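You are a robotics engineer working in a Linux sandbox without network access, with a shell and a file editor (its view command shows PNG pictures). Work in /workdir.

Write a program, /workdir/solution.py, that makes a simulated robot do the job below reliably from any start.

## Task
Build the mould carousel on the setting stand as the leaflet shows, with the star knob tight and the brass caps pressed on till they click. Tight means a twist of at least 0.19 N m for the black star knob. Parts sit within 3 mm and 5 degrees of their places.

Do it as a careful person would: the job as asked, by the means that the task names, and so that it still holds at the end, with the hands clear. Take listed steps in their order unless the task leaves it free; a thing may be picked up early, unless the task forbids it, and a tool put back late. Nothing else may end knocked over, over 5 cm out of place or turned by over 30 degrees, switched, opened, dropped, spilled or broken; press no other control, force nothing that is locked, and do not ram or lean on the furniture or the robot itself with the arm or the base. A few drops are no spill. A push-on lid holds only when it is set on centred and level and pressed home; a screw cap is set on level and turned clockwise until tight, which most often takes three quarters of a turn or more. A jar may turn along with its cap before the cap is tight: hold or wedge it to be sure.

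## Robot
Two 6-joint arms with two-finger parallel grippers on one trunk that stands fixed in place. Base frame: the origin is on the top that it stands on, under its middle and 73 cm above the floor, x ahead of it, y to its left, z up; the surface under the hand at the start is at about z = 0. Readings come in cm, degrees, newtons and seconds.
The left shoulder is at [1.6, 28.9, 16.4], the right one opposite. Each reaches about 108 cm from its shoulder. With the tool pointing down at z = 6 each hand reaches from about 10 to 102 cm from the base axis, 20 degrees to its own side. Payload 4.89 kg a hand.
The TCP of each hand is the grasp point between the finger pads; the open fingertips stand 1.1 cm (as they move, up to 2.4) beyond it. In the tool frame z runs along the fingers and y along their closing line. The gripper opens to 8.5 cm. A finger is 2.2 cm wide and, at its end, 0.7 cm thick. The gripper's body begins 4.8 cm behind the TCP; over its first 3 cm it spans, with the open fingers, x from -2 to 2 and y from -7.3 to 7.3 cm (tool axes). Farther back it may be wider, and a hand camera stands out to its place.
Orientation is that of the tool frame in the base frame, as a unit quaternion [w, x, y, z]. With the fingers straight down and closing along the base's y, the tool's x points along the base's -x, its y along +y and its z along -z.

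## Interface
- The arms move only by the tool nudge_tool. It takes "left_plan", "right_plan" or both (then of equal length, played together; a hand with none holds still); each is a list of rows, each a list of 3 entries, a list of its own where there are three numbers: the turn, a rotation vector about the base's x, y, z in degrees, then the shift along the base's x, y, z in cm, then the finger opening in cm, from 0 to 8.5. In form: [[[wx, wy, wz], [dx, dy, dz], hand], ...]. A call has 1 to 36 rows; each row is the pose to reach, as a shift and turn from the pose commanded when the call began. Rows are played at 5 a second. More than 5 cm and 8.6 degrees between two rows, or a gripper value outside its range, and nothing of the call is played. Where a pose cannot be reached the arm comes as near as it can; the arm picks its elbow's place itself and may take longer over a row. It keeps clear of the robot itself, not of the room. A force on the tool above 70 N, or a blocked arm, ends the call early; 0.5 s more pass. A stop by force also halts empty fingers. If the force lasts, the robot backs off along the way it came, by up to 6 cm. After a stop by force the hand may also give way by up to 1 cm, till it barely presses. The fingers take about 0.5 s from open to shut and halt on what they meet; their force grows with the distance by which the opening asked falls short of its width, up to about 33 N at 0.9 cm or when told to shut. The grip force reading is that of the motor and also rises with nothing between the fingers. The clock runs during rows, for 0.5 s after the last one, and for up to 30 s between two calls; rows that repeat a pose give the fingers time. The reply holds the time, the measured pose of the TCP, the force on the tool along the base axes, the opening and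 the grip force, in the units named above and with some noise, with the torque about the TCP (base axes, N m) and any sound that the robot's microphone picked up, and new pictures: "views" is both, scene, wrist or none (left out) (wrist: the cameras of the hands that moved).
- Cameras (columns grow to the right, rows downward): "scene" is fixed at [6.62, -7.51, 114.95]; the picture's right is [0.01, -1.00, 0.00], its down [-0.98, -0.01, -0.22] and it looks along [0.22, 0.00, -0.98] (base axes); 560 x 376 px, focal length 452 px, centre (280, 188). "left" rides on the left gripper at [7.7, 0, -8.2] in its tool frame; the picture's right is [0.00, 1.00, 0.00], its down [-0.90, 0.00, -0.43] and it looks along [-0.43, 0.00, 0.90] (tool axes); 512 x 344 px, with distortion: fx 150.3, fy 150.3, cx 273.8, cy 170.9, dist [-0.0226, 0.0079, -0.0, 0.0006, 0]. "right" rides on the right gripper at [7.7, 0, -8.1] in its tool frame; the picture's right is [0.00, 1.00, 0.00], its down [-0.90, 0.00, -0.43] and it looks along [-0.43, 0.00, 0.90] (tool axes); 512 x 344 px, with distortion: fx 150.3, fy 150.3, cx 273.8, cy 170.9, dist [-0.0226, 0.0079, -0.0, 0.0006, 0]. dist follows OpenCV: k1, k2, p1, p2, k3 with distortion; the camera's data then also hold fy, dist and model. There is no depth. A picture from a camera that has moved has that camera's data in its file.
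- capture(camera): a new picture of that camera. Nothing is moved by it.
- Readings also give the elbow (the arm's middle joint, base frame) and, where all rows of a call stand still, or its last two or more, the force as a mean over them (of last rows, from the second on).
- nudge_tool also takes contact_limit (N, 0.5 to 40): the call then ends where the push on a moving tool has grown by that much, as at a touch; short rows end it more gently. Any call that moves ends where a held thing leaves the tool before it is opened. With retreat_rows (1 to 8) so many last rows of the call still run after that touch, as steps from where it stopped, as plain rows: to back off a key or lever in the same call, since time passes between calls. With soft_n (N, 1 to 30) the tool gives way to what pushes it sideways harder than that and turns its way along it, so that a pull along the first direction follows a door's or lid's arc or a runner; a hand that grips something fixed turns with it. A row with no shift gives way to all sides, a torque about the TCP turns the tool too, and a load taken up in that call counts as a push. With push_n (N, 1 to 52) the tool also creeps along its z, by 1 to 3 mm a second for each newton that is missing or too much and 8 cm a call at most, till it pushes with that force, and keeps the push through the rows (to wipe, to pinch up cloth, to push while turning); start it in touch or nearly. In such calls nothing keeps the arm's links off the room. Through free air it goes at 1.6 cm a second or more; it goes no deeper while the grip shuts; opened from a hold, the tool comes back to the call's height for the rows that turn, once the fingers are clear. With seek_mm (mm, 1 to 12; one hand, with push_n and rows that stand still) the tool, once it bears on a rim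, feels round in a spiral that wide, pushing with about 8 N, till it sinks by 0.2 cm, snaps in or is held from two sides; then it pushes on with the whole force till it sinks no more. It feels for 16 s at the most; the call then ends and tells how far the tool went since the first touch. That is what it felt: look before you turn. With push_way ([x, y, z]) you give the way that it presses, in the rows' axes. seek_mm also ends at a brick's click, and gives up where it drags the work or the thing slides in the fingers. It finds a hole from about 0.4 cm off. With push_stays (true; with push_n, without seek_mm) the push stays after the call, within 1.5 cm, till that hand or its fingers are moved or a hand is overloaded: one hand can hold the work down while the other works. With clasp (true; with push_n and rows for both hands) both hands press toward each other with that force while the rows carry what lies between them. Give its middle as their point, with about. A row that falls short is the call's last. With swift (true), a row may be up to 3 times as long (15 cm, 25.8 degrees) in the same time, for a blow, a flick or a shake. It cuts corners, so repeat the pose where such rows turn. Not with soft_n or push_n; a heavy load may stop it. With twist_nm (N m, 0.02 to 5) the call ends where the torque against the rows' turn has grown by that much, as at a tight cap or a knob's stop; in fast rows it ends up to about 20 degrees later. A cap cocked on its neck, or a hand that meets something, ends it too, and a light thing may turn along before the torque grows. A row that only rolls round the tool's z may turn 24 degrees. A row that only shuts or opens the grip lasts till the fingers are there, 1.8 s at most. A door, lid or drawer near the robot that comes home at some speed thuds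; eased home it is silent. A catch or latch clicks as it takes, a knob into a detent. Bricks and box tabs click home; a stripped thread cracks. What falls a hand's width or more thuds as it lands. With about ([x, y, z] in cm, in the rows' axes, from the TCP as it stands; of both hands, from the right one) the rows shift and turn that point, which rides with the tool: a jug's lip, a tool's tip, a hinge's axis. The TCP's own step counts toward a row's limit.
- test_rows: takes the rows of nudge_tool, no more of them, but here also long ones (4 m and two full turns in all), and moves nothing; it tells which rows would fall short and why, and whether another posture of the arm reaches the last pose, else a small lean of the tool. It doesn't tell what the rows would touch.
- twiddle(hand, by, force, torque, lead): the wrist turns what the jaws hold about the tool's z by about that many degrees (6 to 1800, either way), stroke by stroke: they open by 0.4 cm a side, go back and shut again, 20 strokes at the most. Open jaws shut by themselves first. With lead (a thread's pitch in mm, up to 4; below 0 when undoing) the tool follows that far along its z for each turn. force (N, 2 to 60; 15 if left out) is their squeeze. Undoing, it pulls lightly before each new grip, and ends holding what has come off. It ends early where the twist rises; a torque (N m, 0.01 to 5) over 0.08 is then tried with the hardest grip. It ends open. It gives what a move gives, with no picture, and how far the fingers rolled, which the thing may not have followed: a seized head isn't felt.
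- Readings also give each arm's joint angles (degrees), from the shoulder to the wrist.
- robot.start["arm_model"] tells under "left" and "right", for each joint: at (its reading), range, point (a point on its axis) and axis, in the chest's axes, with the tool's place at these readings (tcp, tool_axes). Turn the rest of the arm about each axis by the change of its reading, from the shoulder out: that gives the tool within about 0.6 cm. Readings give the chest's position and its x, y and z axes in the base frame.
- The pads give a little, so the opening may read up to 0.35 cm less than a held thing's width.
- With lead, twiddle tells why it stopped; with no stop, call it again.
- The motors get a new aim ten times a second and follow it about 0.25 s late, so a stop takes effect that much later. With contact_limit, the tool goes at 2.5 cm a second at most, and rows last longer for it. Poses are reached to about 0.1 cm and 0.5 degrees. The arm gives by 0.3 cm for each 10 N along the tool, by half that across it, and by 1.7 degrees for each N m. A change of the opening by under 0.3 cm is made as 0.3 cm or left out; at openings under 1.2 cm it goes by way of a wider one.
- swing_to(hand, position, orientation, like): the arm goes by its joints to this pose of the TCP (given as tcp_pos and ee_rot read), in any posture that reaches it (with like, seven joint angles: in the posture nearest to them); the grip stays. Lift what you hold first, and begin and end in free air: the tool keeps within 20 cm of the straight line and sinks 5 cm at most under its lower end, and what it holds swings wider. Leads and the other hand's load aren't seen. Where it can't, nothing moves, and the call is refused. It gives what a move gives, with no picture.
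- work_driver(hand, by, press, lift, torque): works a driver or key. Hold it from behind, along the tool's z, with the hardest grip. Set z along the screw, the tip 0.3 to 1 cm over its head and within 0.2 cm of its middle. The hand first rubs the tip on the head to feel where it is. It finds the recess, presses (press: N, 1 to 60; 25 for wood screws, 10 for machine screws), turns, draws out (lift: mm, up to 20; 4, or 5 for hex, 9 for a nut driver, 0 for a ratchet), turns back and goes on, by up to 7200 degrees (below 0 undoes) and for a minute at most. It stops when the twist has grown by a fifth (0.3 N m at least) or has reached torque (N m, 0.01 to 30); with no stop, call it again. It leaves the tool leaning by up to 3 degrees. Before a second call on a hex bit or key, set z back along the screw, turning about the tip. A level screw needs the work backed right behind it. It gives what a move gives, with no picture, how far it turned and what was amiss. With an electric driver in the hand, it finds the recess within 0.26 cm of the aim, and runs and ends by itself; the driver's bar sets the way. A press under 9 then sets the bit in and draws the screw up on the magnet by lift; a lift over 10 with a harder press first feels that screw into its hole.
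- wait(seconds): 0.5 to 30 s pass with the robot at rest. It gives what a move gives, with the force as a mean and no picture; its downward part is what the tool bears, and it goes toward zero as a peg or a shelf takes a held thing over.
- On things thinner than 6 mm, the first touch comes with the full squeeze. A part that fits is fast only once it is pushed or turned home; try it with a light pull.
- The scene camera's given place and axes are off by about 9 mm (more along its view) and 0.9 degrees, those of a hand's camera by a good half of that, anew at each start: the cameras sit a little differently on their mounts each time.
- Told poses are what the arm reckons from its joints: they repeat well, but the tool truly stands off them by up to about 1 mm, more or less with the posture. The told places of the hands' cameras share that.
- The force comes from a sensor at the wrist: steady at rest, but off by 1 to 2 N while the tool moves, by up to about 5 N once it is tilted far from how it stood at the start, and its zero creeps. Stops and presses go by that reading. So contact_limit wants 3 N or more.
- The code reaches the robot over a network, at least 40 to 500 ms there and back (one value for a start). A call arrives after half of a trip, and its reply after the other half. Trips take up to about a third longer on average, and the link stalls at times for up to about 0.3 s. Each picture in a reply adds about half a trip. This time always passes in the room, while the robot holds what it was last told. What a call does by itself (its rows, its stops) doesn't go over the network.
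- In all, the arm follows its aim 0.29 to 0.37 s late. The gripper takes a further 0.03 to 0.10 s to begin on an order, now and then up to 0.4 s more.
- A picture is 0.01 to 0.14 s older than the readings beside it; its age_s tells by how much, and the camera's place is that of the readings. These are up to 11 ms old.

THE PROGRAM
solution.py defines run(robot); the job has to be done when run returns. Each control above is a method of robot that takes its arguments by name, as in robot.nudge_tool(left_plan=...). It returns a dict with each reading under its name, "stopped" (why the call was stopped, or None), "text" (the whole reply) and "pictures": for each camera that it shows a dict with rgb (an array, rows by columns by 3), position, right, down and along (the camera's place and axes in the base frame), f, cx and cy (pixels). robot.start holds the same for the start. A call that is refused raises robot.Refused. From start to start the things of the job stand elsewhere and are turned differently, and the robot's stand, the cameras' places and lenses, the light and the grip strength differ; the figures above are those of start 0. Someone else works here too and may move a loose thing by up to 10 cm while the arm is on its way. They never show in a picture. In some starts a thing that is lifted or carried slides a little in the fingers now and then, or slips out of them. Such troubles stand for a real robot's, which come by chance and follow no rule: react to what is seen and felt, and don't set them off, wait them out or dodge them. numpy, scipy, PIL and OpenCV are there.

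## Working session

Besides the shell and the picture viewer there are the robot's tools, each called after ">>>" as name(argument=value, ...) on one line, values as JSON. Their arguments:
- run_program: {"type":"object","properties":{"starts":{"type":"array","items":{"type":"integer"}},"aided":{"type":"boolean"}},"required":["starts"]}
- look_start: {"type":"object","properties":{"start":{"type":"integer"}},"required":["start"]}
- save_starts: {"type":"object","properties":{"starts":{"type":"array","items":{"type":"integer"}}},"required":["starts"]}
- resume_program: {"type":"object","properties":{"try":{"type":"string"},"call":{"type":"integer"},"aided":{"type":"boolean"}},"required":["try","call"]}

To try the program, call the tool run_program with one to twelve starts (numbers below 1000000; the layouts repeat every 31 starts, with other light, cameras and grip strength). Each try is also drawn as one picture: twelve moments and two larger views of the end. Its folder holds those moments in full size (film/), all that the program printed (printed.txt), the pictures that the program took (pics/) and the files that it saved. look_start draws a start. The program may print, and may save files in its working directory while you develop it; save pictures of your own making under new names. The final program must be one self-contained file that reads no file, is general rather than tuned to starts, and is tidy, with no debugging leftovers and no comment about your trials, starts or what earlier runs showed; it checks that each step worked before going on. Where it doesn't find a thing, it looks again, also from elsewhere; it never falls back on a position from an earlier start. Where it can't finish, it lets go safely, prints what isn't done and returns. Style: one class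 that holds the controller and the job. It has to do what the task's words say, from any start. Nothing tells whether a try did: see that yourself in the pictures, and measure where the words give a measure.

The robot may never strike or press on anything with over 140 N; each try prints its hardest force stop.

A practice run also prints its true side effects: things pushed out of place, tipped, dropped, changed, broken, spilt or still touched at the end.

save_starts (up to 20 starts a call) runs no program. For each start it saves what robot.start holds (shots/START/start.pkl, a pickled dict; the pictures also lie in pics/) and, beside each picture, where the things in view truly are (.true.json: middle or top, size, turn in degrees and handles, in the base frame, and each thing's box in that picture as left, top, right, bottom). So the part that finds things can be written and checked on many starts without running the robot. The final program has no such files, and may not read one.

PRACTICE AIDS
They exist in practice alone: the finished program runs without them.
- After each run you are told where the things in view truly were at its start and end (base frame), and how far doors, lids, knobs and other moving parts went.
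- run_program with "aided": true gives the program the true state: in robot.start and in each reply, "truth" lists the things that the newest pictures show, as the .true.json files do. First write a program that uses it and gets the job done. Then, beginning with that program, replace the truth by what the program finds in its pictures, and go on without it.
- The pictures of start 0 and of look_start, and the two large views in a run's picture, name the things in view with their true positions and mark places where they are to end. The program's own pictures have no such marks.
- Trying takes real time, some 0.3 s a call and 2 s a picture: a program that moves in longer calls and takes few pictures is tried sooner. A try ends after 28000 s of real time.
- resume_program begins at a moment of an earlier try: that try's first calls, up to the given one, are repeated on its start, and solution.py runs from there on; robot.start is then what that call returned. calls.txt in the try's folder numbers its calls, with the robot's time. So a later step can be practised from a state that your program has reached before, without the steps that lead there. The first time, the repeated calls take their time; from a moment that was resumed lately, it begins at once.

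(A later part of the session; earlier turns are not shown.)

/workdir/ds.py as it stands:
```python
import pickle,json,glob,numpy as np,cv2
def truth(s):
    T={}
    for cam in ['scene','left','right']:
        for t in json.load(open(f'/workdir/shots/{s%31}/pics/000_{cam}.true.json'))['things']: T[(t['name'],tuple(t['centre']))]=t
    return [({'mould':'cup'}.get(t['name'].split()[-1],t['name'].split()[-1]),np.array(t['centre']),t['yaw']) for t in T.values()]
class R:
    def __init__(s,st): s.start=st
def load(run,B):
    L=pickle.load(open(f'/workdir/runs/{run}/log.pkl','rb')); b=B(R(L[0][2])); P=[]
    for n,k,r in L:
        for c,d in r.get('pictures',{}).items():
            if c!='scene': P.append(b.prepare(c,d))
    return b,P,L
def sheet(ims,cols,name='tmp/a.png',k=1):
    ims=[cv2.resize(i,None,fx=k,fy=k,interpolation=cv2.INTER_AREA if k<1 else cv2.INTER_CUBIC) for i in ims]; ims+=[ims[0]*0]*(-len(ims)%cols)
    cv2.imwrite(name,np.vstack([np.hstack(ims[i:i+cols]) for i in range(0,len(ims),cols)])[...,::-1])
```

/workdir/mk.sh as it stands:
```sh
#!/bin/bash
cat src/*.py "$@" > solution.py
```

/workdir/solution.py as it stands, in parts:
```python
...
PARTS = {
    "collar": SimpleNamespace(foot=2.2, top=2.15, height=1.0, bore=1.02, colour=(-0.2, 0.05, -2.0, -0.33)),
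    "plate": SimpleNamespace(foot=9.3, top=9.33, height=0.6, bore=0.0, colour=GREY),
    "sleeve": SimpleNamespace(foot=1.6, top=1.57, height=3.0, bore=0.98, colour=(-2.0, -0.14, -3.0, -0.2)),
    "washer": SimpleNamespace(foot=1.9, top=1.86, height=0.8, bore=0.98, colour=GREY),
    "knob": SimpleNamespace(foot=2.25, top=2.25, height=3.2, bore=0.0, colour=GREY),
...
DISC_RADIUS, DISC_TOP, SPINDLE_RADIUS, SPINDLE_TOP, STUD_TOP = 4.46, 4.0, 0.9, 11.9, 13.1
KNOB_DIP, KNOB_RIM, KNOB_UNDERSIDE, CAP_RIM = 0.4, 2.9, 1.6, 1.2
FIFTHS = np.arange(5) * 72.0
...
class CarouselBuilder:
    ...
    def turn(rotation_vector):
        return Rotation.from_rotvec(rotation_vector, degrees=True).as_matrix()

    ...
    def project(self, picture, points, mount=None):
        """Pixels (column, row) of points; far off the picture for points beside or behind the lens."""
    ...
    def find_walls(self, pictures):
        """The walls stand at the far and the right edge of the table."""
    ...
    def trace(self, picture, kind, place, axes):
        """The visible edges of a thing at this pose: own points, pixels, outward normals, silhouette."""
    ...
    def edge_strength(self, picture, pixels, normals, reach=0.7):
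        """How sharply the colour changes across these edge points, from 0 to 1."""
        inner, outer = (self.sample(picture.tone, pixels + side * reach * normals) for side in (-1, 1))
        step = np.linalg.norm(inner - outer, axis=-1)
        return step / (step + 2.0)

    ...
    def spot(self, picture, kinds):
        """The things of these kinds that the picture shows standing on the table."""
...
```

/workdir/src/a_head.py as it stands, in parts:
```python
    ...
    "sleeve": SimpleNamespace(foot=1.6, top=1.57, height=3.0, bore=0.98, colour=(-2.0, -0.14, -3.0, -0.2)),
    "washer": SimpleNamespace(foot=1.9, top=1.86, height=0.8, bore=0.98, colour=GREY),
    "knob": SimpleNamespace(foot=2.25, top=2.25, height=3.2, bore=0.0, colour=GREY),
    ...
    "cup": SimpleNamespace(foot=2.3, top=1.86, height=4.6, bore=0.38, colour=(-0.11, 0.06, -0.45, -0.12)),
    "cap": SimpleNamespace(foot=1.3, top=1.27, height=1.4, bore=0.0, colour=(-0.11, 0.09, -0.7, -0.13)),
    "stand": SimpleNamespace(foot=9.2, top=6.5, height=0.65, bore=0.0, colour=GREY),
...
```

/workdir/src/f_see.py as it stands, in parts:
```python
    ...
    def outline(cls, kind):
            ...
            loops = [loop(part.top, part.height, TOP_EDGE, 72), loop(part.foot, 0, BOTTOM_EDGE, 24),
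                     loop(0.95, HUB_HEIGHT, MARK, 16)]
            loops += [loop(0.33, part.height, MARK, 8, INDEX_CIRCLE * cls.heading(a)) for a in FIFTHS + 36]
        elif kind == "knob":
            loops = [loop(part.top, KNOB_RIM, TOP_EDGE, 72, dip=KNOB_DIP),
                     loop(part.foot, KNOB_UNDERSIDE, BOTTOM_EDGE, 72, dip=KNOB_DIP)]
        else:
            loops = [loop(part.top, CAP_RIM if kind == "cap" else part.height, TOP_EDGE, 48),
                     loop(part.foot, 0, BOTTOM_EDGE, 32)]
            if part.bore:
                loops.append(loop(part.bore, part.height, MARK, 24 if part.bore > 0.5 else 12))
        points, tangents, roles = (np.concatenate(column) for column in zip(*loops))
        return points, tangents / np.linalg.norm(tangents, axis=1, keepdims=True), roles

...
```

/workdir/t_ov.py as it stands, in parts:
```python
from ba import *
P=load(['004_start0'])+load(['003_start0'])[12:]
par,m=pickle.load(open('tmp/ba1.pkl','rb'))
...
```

```bash
cd /workdir && cat > t_knob.py <<'E'
from ds import *
import solution as S
B=S.CarouselBuilder
b,P,L=load('004_start0',B); b.find_walls(P[:2]); b.mount['left']=np.array([-.449,.459,.656,.38,.117,.474])
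ims=[]
for i in range(7,21):
    p=P[i]
    for f in b.spot(p,['knob']):
        print(i,f.place.round(2),round(f.yaw%60,1),round(f.distance,1))
        c=b.project(p,f.place+[0,0,2]); s=500/f.distance
        M=np.array([[s/130,0,c[0]-s],[0,s/130,c[1]-s]])
        im=cv2.warpAffine((255*(p.rgb/255.)**.6).astype(np.uint8),M,(260,260),flags=cv2.INTER_CUBIC|cv2.WARP_INVERSE_MAP)
        ims.append(im.copy())
        for u in b.trace(p,'knob',f.place,b.turn(f.yaw*S.UP)).pixels: cv2.circle(im,tuple(((u-c+s)*130/s).astype(int).tolist()),1,(255,0,255))
        ims.append(im)
sheet(ims[:24],6)
E
python t_knob.py
```

```text
7 [45.93  4.82  0.  ] 7.4 26.2
8 [46.03  4.92  0.  ] 6.8 26.8
10 [45.84  4.75  0.  ] 5.3 31.1
11 [45.98  4.88  0.  ] 7.5 29.2
13 [46.01  4.91  0.  ] 7.2 27.0
16 [45.96  4.88  0.  ] 7.5 20.3
17 [45.9   4.78  0.  ] 5.6 21.0
```

View /workdir/tmp/a.png

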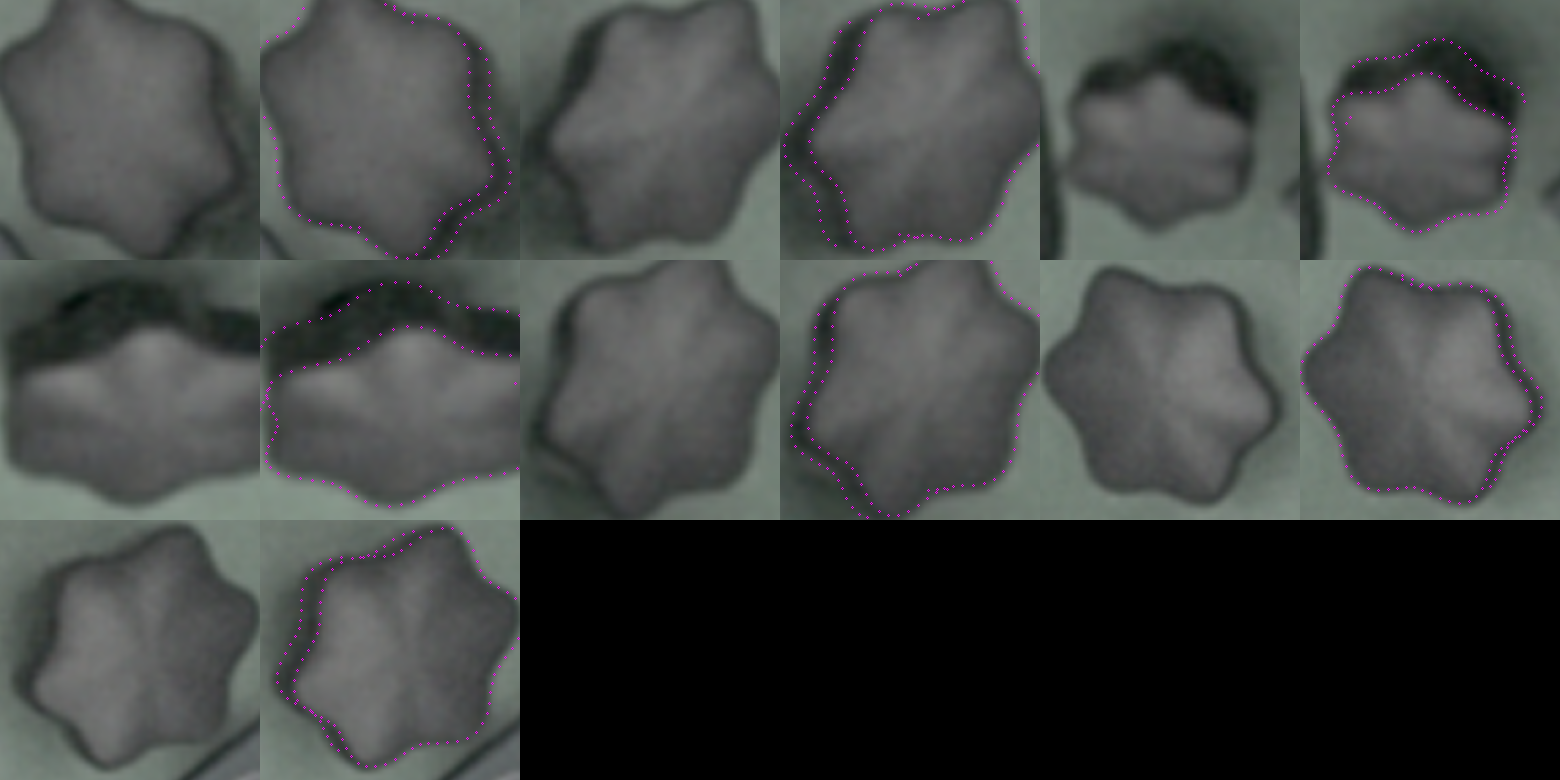

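```bash
cd /workdir && cat > t_shape.py <<'E'
from ds import *
import solution as S
from scipy.optimize import minimize
B=S.CarouselBuilder
b,P,L=load('004_start0',B); b.find_walls(P[:2]); b.mount['left']=np.array([-.449,.459,.656,.38,.117,.474])
b3,P3,_=load('003_start0',B); P=[p for p in P[2:]+P3[2:] if p.camera=='left']
F=[f for p in P for f in b.spot(p,['knob','cap','washer','ring','cup','collar','sleeve']) if f.distance<30]
def groups(kind):
    G=[]
    for f in F:
        if f.kind!=kind: continue
        for g in G:
            if np.linalg.norm(g[0].place-f.place)<1: g.append(f);break
        else: G.append([f])
    return [g for g in G if len(g)>1]
def opt(kind,names):
    G=groups(kind); part=S.PARTS[kind]
    if not G: return
    def get(n): return getattr(S,n) if n.isupper() else getattr(part,n)
    def st(n,v): setattr(S if n.isupper() else part,n,v)
    def score(v):
        for n,x in zip(names,v): st(n,x)
        s=0
        for k,g in enumerate(G):
            pl=np.r_[v[len(names)+2*k:len(names)+2*k+2],0]
            for f in g:
                e=b.trace(f.picture,kind,pl,b.turn((7 if kind=='knob' else 0)*S.UP))
                for r in range(3):
                    m=e.roles==r
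                    if m.any(): s+=b.edge_strength(f.picture,e.pixels[m],e.normals[m]).mean()
        return -s
    v=np.r_[[get(n) for n in names],np.concatenate([np.median([f.place[:2] for f in g],0) for g in G])]
    r=minimize(lambda d:score(v+d*.1),0*v,method='Powell',options=dict(xtol=.02,ftol=1e-4)); w=v+r.x*.1
    print(kind,[len(g) for g in G],{n:(round(a,2),round(c,2)) for n,a,c in zip(names,v,w)},w[len(names):].round(2))
opt('knob',['top','foot','KNOB_DIP','KNOB_RIM','KNOB_UNDERSIDE'])
opt('cap',['top','foot','CAP_RIM'])
for k in ['washer','ring','cup','collar','sleeve']: opt(k,['top','foot','height','bore'])
E
python t_shape.py; python -c "
import ds
for t in ds.truth(0): print(t[0],t[1])"
```

```text
knob [7] {'top': (np.float64(2.25), np.float64(2.24)), 'foot': (np.float64(2.25), np.float64(2.3)), 'KNOB_DIP': (np.float64(0.4), np.float64(0.38)), 'KNOB_RIM': (np.float64(2.9), np.float64(2.98)), 'KNOB_UNDERSIDE': (np.float64(1.6), np.float64(1.73))} [45.97  4.86]
cap [8, 5, 4, 2] {'top': (np.float64(1.27), np.float64(1.23)), 'foot': (np.float64(1.3), np.float64(1.09)), 'CAP_RIM': (np.float64(1.2), np.float64(1.26))} [ 44.69 -16.77  38.76 -18.59  47.87 -23.67  57.12 -36.29]
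washer [2] {'top': (np.float64(1.86), np.float64(1.88)), 'foot': (np.float64(1.9), np.float64(1.71)), 'height': (np.float64(0.8), np.float64(0.76)), 'bore': (np.float64(0.98), np.float64(1.03))} [50.18 34.37]
ring [8, 5] {'top': (np.float64(2.55), np.float64(2.54)), 'foot': (np.float64(2.6), np.float64(2.45)), 'height': (np.float64(0.9), np.float64(0.91)), 'bore': (np.float64(0.38), np.float64(0.42))} [ 22.14   5.18  22.34 -13.15]
cup [9, 8] {'top': (np.float64(1.86), np.float64(1.85)), 'foot': (np.float64(2.3), np.float64(2.26)), 'height': (np.float64(4.6), np.float64(4.63)), 'bore': (np.float64(0.38), np.float64(0.38))} [ 37.06 -10.14  24.74  -3.26]
collar [5] {'top': (np.float64(2.15), np.float64(2.13)), 'foot': (np.float64(2.2), np.float64(2.03)), 'height': (np.float64(1.0), np.float64(1.03)), 'bore': (np.float64(1.02), np.float64(1.05))} [49.39 27.8 ]
sleeve [5] {'top': (np.float64(1.57), np.float64(1.56)), 'foot': (np.float64(1.6), np.float64(1.5)), 'height': (np.float64(3.0), np.float64(3.01)), 'bore': (np.float64(0.98), np.float64(0.98))} [29.08  7.51]
collar [49.4 27.7  0.5]
plate [32.2 20.5  3.5]
sleeve [29.   7.4  1.5]
washer [50.1 34.3  0.4]
ring [22.1  5.1  0.5]
cup [ 37.  -10.2   2.3]
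ring [ 32.  -25.7   0.5]
cup [ 48.5 -32.9   2.3]
ring [ 22.  -34.2   0.5]
cup [24.7 -3.3  2.3]
ring [ 20.5 -44.1   0.5]
cup [  8.  -23.2   2.3]
ring [ 22.3 -13.3   0.5]
cup [ 42.  -46.8   2.3]
cap [ 38.7 -18.8   0.7]
cap [ 57.1 -36.5   0.7]
```

```bash
cd /workdir
cat > t_why.py <<'E'
from ds import *
import solution as S, sys, time
B=S.CarouselBuilder
for run in ['005_start2','005_start13','005_start17','005_start20']:
    b,P,L=load(run,B); b.find_walls(P[:2]); F=[]
    orig=b.looks_like
    def ll(p,k,pl,y):
        b.why=None; r=orig(p,k,pl,y)
        if b.why is not None:
            e=b.trace(p,k,pl,b.turn(y*S.UP)); e2=b.trace(p,k,pl,b.turn((y+30)*S.UP))
            st=lambda e,r:b.edge_strength(p,e.pixels[e.roles==r],e.normals[e.roles==r]).mean() if (e.roles==r).any() else 0
            F.append((k,pl.copy(),r,np.linalg.norm(pl-p.told_place),b.why+(st(e,0),st(e,1),st(e,2),st(e,0)-st(e2,0)),[i for i,q in enumerate(P) if q is p][0]))
        return r
    b.looks_like=ll
    for p in P: b.spot(p,S.PARTS)
    pickle.dump(F,open(f'tmp/why_{run}.pkl','wb'))
E
sed -i 's/^KNOB_DIP, KNOB_RIM.*/KNOB_DIP, KNOB_RIM, KNOB_UNDERSIDE, CAP_RIM = 0.38, 2.98, 1.8, 1.26/; s/height=0.8, bore=0.98/height=0.8, bore=1.02/; s/foot=1.3, top=1.27/foot=1.3, top=1.23/' src/a_head.py
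sed -i 's/loop(part.foot, 0, BOTTOM_EDGE, 32)/loop(part.foot - 0.06, 0.08, BOTTOM_EDGE, 32)/' src/f_see.py
./mk.sh && time python t_why.py && python - <<'E'
import pickle,numpy as np,ds
np.set_printoptions(precision=2,suppress=True,linewidth=200)
print('inside outside spill sharp hole shade top bottom mark star')
for s in (2,13,17,20):
    F=pickle.load(open(f'tmp/why_005_start{s}.pkl','rb')); T=ds.truth(s)
    for k,pl,r,d,w,i in F:
        true=any(t[0]==k and np.linalg.norm(t[1][:2]-pl[:2])<2.5 for t in T)
        if r and (k=='knob' or (k=='washer') or (k in('collar','sleeve','ring','cup','plate') and not true)): print(s,i,k,true,pl[:2].round(0),round(d),np.array(w))
E
```

```text
inside outside spill sharp hole shade top bottom mark star
2 0 washer True [46.  6.] 68 [0.97 1.   0.   0.27 0.22 0.07 0.33 0.39 0.47 0.  ]
2 0 knob False [35.  7.] 66 [ 0.82  0.74  0.24  0.55 -0.06 -0.37  0.48  0.57  0.    0.03]
2 1 washer True [47.  6.] 51 [1.   1.   0.   0.72 0.62 0.4  0.73 0.74 0.76 0.  ]
2 1 knob False [29. 39.] 67 [ 1.    0.71  0.29  0.44 -0.   -0.42  0.36  0.49  0.    0.06]
2 1 knob False [36.  8.] 51 [ 1.    0.95  0.05  0.5  -0.05 -0.28  0.46  0.4   0.    0.13]
2 5 washer True [47.  6.] 49 [ 1.    1.    0.    0.33  0.29  0.07  0.38  0.36  0.56 -0.  ]
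2 5 knob False [36.  8.] 49 [ 0.99  0.74  0.26  0.54 -0.04 -0.25  0.49  0.46  0.    0.02]
2 6 washer True [47.  6.] 42 [1.   1.   0.   0.54 0.38 0.16 0.55 0.59 0.65 0.  ]
2 6 knob False [28. 40.] 59 [ 1.    0.98  0.02  0.5  -0.01 -0.43  0.43  0.45  0.    0.04]
2 6 knob False [36.  8.] 42 [ 1.    0.92  0.08  0.48 -0.04 -0.31  0.46  0.37  0.    0.13]
2 7 washer True [47.  7.] 49 [ 1.    1.    0.    0.2   0.15 -0.03  0.24  0.38  0.44  0.  ]
2 9 washer True [47.  6.] 42 [1.   1.   0.   0.5  0.36 0.15 0.55 0.49 0.64 0.  ]
2 9 knob False [36.  8.] 40 [ 1.    0.84  0.16  0.51 -0.08 -0.31  0.5   0.51  0.    0.19]
2 10 washer True [47.  6.] 41 [1.   1.   0.   0.63 0.46 0.25 0.63 0.72 0.69 0.  ]
2 10 knob False [36.  9.] 41 [ 1.    0.85  0.15  0.43 -0.05 -0.31  0.42  0.41  0.    0.14]
2 12 washer True [46.  6.] 33 [1.   1.   0.   0.41 0.34 0.11 0.5  0.34 0.64 0.  ]
2 12 knob False [35.  8.] 29 [ 0.82  0.97  0.03  0.57 -0.04 -0.37  0.57  0.55  0.    0.23]
2 13 washer True [47.  6.] 28 [1.   1.   0.   0.51 0.32 0.13 0.56 0.56 0.68 0.  ]
2 13 knob False [36.  8.] 27 [ 1.    0.87  0.13  0.55 -0.   -0.31  0.53  0.52  0.    0.29]
2 14 washer True [46.  6.] 31 [1.   1.   0.   0.42 0.36 0.13 0.54 0.47 0.65 0.  ]
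2 14 knob False [36.  8.] 31 [ 0.88  1.    0.    0.59 -0.01 -0.33  0.58  0.56  0.    0.23]
2 15 washer True [46.  6.] 34 [1.   1.   0.   0.39 0.33 0.1  0.46 0.27 0.6  0.  ]
2 15 knob False [35.  8.] 30 [ 1.    1.    0.    0.53 -0.02 -0.36  0.53  0.5   0.    0.18]
2 16 washer True [46.  6.] 28 [1.   1.   0.   0.49 0.31 0.12 0.53 0.56 0.64 0.  ]
2 16 knob False [36.  9.] 27 [ 1.    0.93  0.07  0.51 -0.01 -0.34  0.49  0.45  0.    0.23]
2 17 washer True [47.  6.] 31 [1.   1.   0.   0.42 0.32 0.11 0.49 0.5  0.6  0.  ]
2 17 knob False [36.  8.] 31 [ 1.    0.99  0.01  0.55 -0.02 -0.31  0.56  0.46  0.    0.19]
13 0 washer True [ 39. -26.] 57 [1.   1.   0.   0.6  0.4  0.18 0.68 0.53 0.76 0.  ]
13 1 washer True [ 40. -26.] 54 [ 1.    1.    0.    0.17  0.14 -0.05  0.21  0.18  0.35  0.  ]
13 2 ring False [  3. -58.] 48 [ 1.    0.99  0.    0.4   0.71 -0.06  0.47  0.54  0.74  0.  ]
13 3 washer True [ 39. -26.] 48 [1.   1.   0.   0.77 0.55 0.42 0.78 0.73 0.81 0.  ]
13 5 washer True [ 39. -26.] 42 [1.   0.99 0.01 0.77 0.48 0.43 0.77 0.79 0.81 0.  ]
13 5 knob False [ 20. -13.] 48 [ 1.    1.    0.    0.66 -0.05 -0.33  0.64  0.63  0.    0.17]
13 5 ring False [  6. -28.] 50 [ 1.    1.    0.    0.6   0.85 -0.25  0.58  0.59  0.72  0.  ]
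13 5 ring False [ 10. -15.] 51 [1.   1.   0.   0.42 0.67 0.04 0.53 0.59 0.78 0.  ]
13 6 washer False [34. -3.] 47 [ 0.93  0.66  0.    0.63  1.07  0.35  0.61  0.74  0.06 -0.  ]
13 6 washer True [ 38. -26.] 41 [1.   1.   0.   0.72 0.5  0.32 0.75 0.79 0.78 0.  ]
13 6 knob False [ 19. -13.] 43 [ 1.    1.    0.    0.66 -0.07 -0.31  0.62  0.63  0.    0.15]
13 6 ring False [  3. -58.] 58 [ 1.    0.92  0.    0.37  0.52 -0.05  0.46  0.6   0.69  0.  ]
13 6 ring False [  6. -28.] 47 [ 1.    0.98  0.    0.44  0.32 -0.12  0.44  0.49  0.59  0.  ]
13 6 ring False [ 10. -15.] 46 [1.   1.   0.   0.54 0.55 0.14 0.6  0.62 0.76 0.  ]
13 7 washer True [ 40. -26.] 60 [0.89 1.   0.   0.3  0.3  0.02 0.36 0.32 0.54 0.  ]
13 8 knob False [23. 26.] 45 [ 1.    0.75  0.25  0.48 -0.04 -0.33  0.37  0.5   0.    0.04]
13 9 washer True [ 38. -26.] 44 [1.   1.   0.   0.28 0.26 0.06 0.35 0.32 0.52 0.  ]
13 9 knob False [ 19. -13.] 43 [ 1.    0.96  0.04  0.48 -0.03 -0.35  0.45  0.47  0.    0.1 ]
13 9 knob False [22. 24.] 53 [ 1.    0.87  0.13  0.43 -0.   -0.44  0.36  0.47  0.    0.01]
13 9 ring False [ 10. -15.] 47 [ 1.    1.    0.    0.31  0.26 -0.02  0.35  0.4   0.51  0.  ]
13 10 washer True [ 39. -27.] 45 [0.98 1.   0.   0.4  0.34 0.11 0.44 0.42 0.54 0.  ]
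13 10 knob False [ 20. -14.] 46 [ 0.9   1.    0.    0.58 -0.03 -0.44  0.57  0.53  0.    0.23]
13 10 ring False [  7. -30.] 57 [ 1.    0.92  0.    0.41  0.52 -0.26  0.41  0.49  0.53  0.  ]
13 10 ring False [ 11. -16.] 51 [ 1.    0.99  0.    0.35  0.53 -0.05  0.43  0.51  0.63  0.  ]
13 11 washer True [ 38. -26.] 41 [1.   1.   0.   0.72 0.64 0.43 0.72 0.77 0.76 0.  ]
13 11 knob False [ 19. -14.] 43 [ 1.    1.    0.    0.52 -0.08 -0.32  0.5   0.48  0.    0.18]
13 11 ring False [  3. -58.] 60 [ 1.    0.98  0.    0.38  0.2  -0.01  0.37  0.37  0.41  0.  ]
13 11 ring False [  6. -29.] 48 [ 1.    0.98  0.    0.47  0.29 -0.22  0.39  0.41  0.45  0.  ]
13 11 ring False [ 10. -16.] 46 [1.   1.   0.   0.43 0.44 0.13 0.5  0.46 0.64 0.  ]
13 12 washer True [ 39. -26.] 32 [1.   1.   0.   0.28 0.27 0.06 0.38 0.3  0.54 0.  ]
13 12 knob False [ 21. -13.] 28 [ 1.    1.    0.    0.55 -0.05 -0.41  0.48  0.47  0.    0.25]
13 13 washer True [ 38. -27.] 32 [1.   1.   0.   0.42 0.33 0.12 0.49 0.29 0.58 0.  ]
13 13 knob False [ 19. -14.] 34 [ 0.77  1.    0.    0.57 -0.02 -0.46  0.58  0.54  0.    0.22]
13 13 ring False [ 10. -16.] 40 [ 1.    1.    0.    0.39  0.38 -0.04  0.46  0.59  0.59  0.  ]
13 14 washer True [ 38. -25.] 28 [1.   1.   0.   0.74 0.63 0.49 0.74 0.78 0.78 0.  ]
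13 14 knob False [ 19. -13.] 35 [ 0.79  0.79  0.21  0.58 -0.02 -0.35  0.56  0.53  0.    0.14]
13 14 ring False [  6. -28.] 45 [ 1.    0.99  0.    0.51  0.48 -0.32  0.47  0.55  0.57  0.  ]
13 15 washer True [ 39. -26.] 32 [1.   1.   0.   0.37 0.24 0.03 0.46 0.37 0.62 0.  ]
13 15 knob False [ 19. -14.] 28 [ 1.    1.    0.    0.63 -0.07 -0.47  0.59  0.47  0.    0.35]
13 16 washer True [ 38. -26.] 32 [1.   1.   0.   0.5  0.36 0.13 0.57 0.45 0.68 0.  ]
13 16 knob False [ 19. -13.] 34 [ 0.91  1.    0.    0.64 -0.03 -0.53  0.63  0.48  0.    0.26]
13 16 ring False [  9. -15.] 41 [ 1.    0.96  0.    0.41  0.79 -0.02  0.51  0.69  0.76  0.  ]
13 17 washer True [ 39. -26.] 28 [1.   0.83 0.17 0.79 0.51 0.5  0.78 0.76 0.8  0.  ]
13 17 ring False [  6. -29.] 43 [ 1.    0.93  0.    0.55  0.77 -0.09  0.53  0.64  0.72  0.  ]
13 17 ring False [ 10. -15.] 40 [ 1.    0.98  0.    0.4   0.86 -0.02  0.52  0.7   0.77  0.  ]
17 1 washer True [60. 39.] 52 [1.   1.   0.   0.52 0.39 0.17 0.54 0.53 0.61 0.  ]
17 1 knob False [47.  3.] 49 [ 1.    1.    0.    0.49 -0.1  -0.34  0.43  0.44  0.    0.08]
17 5 knob False [46.  1.] 47 [ 1.    1.    0.    0.57 -0.03 -0.33  0.56  0.54  0.    0.14]
17 6 knob False [28. 40.] 60 [ 1.    0.9   0.1   0.48 -0.01 -0.48  0.39  0.42  0.    0.03]
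17 6 knob False [46.  2.] 42 [ 1.    1.    0.    0.54 -0.04 -0.36  0.49  0.44  0.    0.15]
17 7 washer True [60. 39.] 44 [1.   1.   0.   0.44 0.37 0.13 0.47 0.49 0.57 0.  ]
17 8 washer True [59. 39.] 52 [0.98 1.   0.   0.2  0.34 0.02 0.34 0.22 0.54 0.  ]
17 8 knob False [26. 40.] 44 [ 1.    0.84  0.16  0.44 -0.02 -0.27  0.35  0.46  0.    0.05]
17 9 knob False [27. 38.] 52 [ 1.    0.8   0.2   0.42  0.01 -0.38  0.37  0.42  0.    0.03]
17 9 knob False [45.  1.] 42 [ 1.    1.    0.    0.54 -0.06 -0.36  0.5   0.51  0.    0.19]
17 10 knob False [46.  2.] 41 [ 0.98  1.    0.    0.5  -0.06 -0.28  0.48  0.45  0.    0.15]
17 12 knob False [46.  2.] 33 [ 0.81  0.98  0.02  0.52 -0.05 -0.37  0.5   0.53  0.    0.17]
17 13 knob False [46.  2.] 28 [ 0.87  1.    0.    0.53 -0.06 -0.39  0.54  0.45  0.    0.24]
17 14 knob False [45.  2.] 29 [ 0.81  1.    0.    0.5   0.   -0.3   0.5   0.5   0.    0.19]
17 15 knob False [46.  1.] 33 [ 0.75  1.    0.    0.56 -0.04 -0.41  0.55  0.55  0.    0.18]
17 16 knob False [46.  2.] 29 [ 1.    1.    0.    0.58 -0.02 -0.42  0.52  0.56  0.    0.22]
17 17 knob False [46.  2.] 30 [ 0.94  1.    0.    0.55 -0.02 -0.42  0.56  0.48  0.    0.27]
20 0 knob False [ 30. -54.] 52 [ 1.    1.    0.    0.58 -0.06 -0.34  0.58  0.51  0.    0.12]
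20 1 washer True [ 43. -16.] 47 [1.   1.   0.   0.51 0.35 0.14 0.53 0.59 0.64 0.  ]
20 2 knob False [ 30. -53.] 43 [ 1.    1.    0.    0.51 -0.08 -0.36  0.54  0.38  0.    0.24]
20 3 knob False [ 29. -54.] 46 [ 0.98  1.    0.    0.58  0.01 -0.38  0.59  0.46  0.    0.23]
20 5 washer True [ 43. -15.] 60 [ 0.97  1.    0.    0.37  0.28 -0.1   0.41  0.47  0.63  0.  ]
20 5 knob False [ 29. -55.] 41 [ 1.    0.99  0.01  0.46  0.01 -0.33  0.44  0.39  0.    0.12]
20 6 washer True [ 44. -15.] 57 [ 0.93  1.    0.    0.18  0.24 -0.01  0.35  0.51  0.61  0.  ]
20 6 knob False [ 30. -55.] 40 [ 1.    1.    0.    0.49 -0.08 -0.31  0.48  0.54  0.    0.18]
20 7 washer True [ 43. -16.] 41 [1.   0.84 0.16 0.75 0.47 0.49 0.75 0.76 0.75 0.  ]
20 8 washer True [ 42. -16.] 42 [1.   1.   0.   0.5  0.31 0.16 0.54 0.59 0.64 0.  ]
20 8 knob False [28.  1.] 44 [ 1.    0.7   0.3   0.48 -0.02 -0.29  0.38  0.5   0.    0.04]
20 9 washer True [ 42. -16.] 45 [1.   1.   0.   0.53 0.41 0.14 0.58 0.53 0.66 0.  ]
20 9 knob False [28. -0.] 53 [ 1.    0.83  0.17  0.47 -0.01 -0.37  0.36  0.48  0.    0.02]
20 9 knob False [ 29. -54.] 45 [ 1.    1.    0.    0.56  0.   -0.41  0.48  0.56  0.    0.12]
20 10 washer True [ 43. -16.] 41 [1.   1.   0.   0.58 0.42 0.24 0.54 0.5  0.58 0.  ]
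20 10 knob False [ 30. -54.] 53 [ 0.76  0.83  0.    0.57  0.03 -0.43  0.52  0.58  0.    0.13]
20 11 washer True [ 42. -16.] 42 [ 1.    1.    0.    0.5   0.35  0.15  0.55  0.53  0.64 -0.  ]
20 12 washer True [ 42. -16.] 39 [0.97 1.   0.   0.45 0.38 0.15 0.54 0.41 0.65 0.  ]
20 12 knob False [ 30. -54.] 31 [ 0.85  1.    0.    0.53 -0.03 -0.37  0.51  0.5   0.    0.27]
20 13 knob False [ 30. -54.] 35 [ 0.83  0.83  0.    0.51 -0.03 -0.39  0.48  0.49  0.    0.15]
20 14 washer True [ 42. -16.] 40 [1.   1.   0.   0.67 0.8  0.36 0.71 0.55 0.76 0.  ]
20 15 washer True [ 43. -15.] 40 [1.   1.   0.   0.43 0.31 0.1  0.52 0.51 0.69 0.  ]
20 15 knob False [ 29. -55.] 31 [ 0.95  1.    0.    0.55  0.01 -0.4   0.54  0.36  0.    0.3 ]
20 16 knob False [ 30. -55.] 36 [ 0.86  0.83  0.    0.48 -0.04 -0.42  0.49  0.47  0.    0.15]
20 17 knob False [ 30. -55.] 30 [ 1.    0.98  0.02  0.41 -0.03 -0.38  0.53  0.26  0.    0.3 ]
real	2m33.081s
user	2m29.453s
sys	0m1.117s
```

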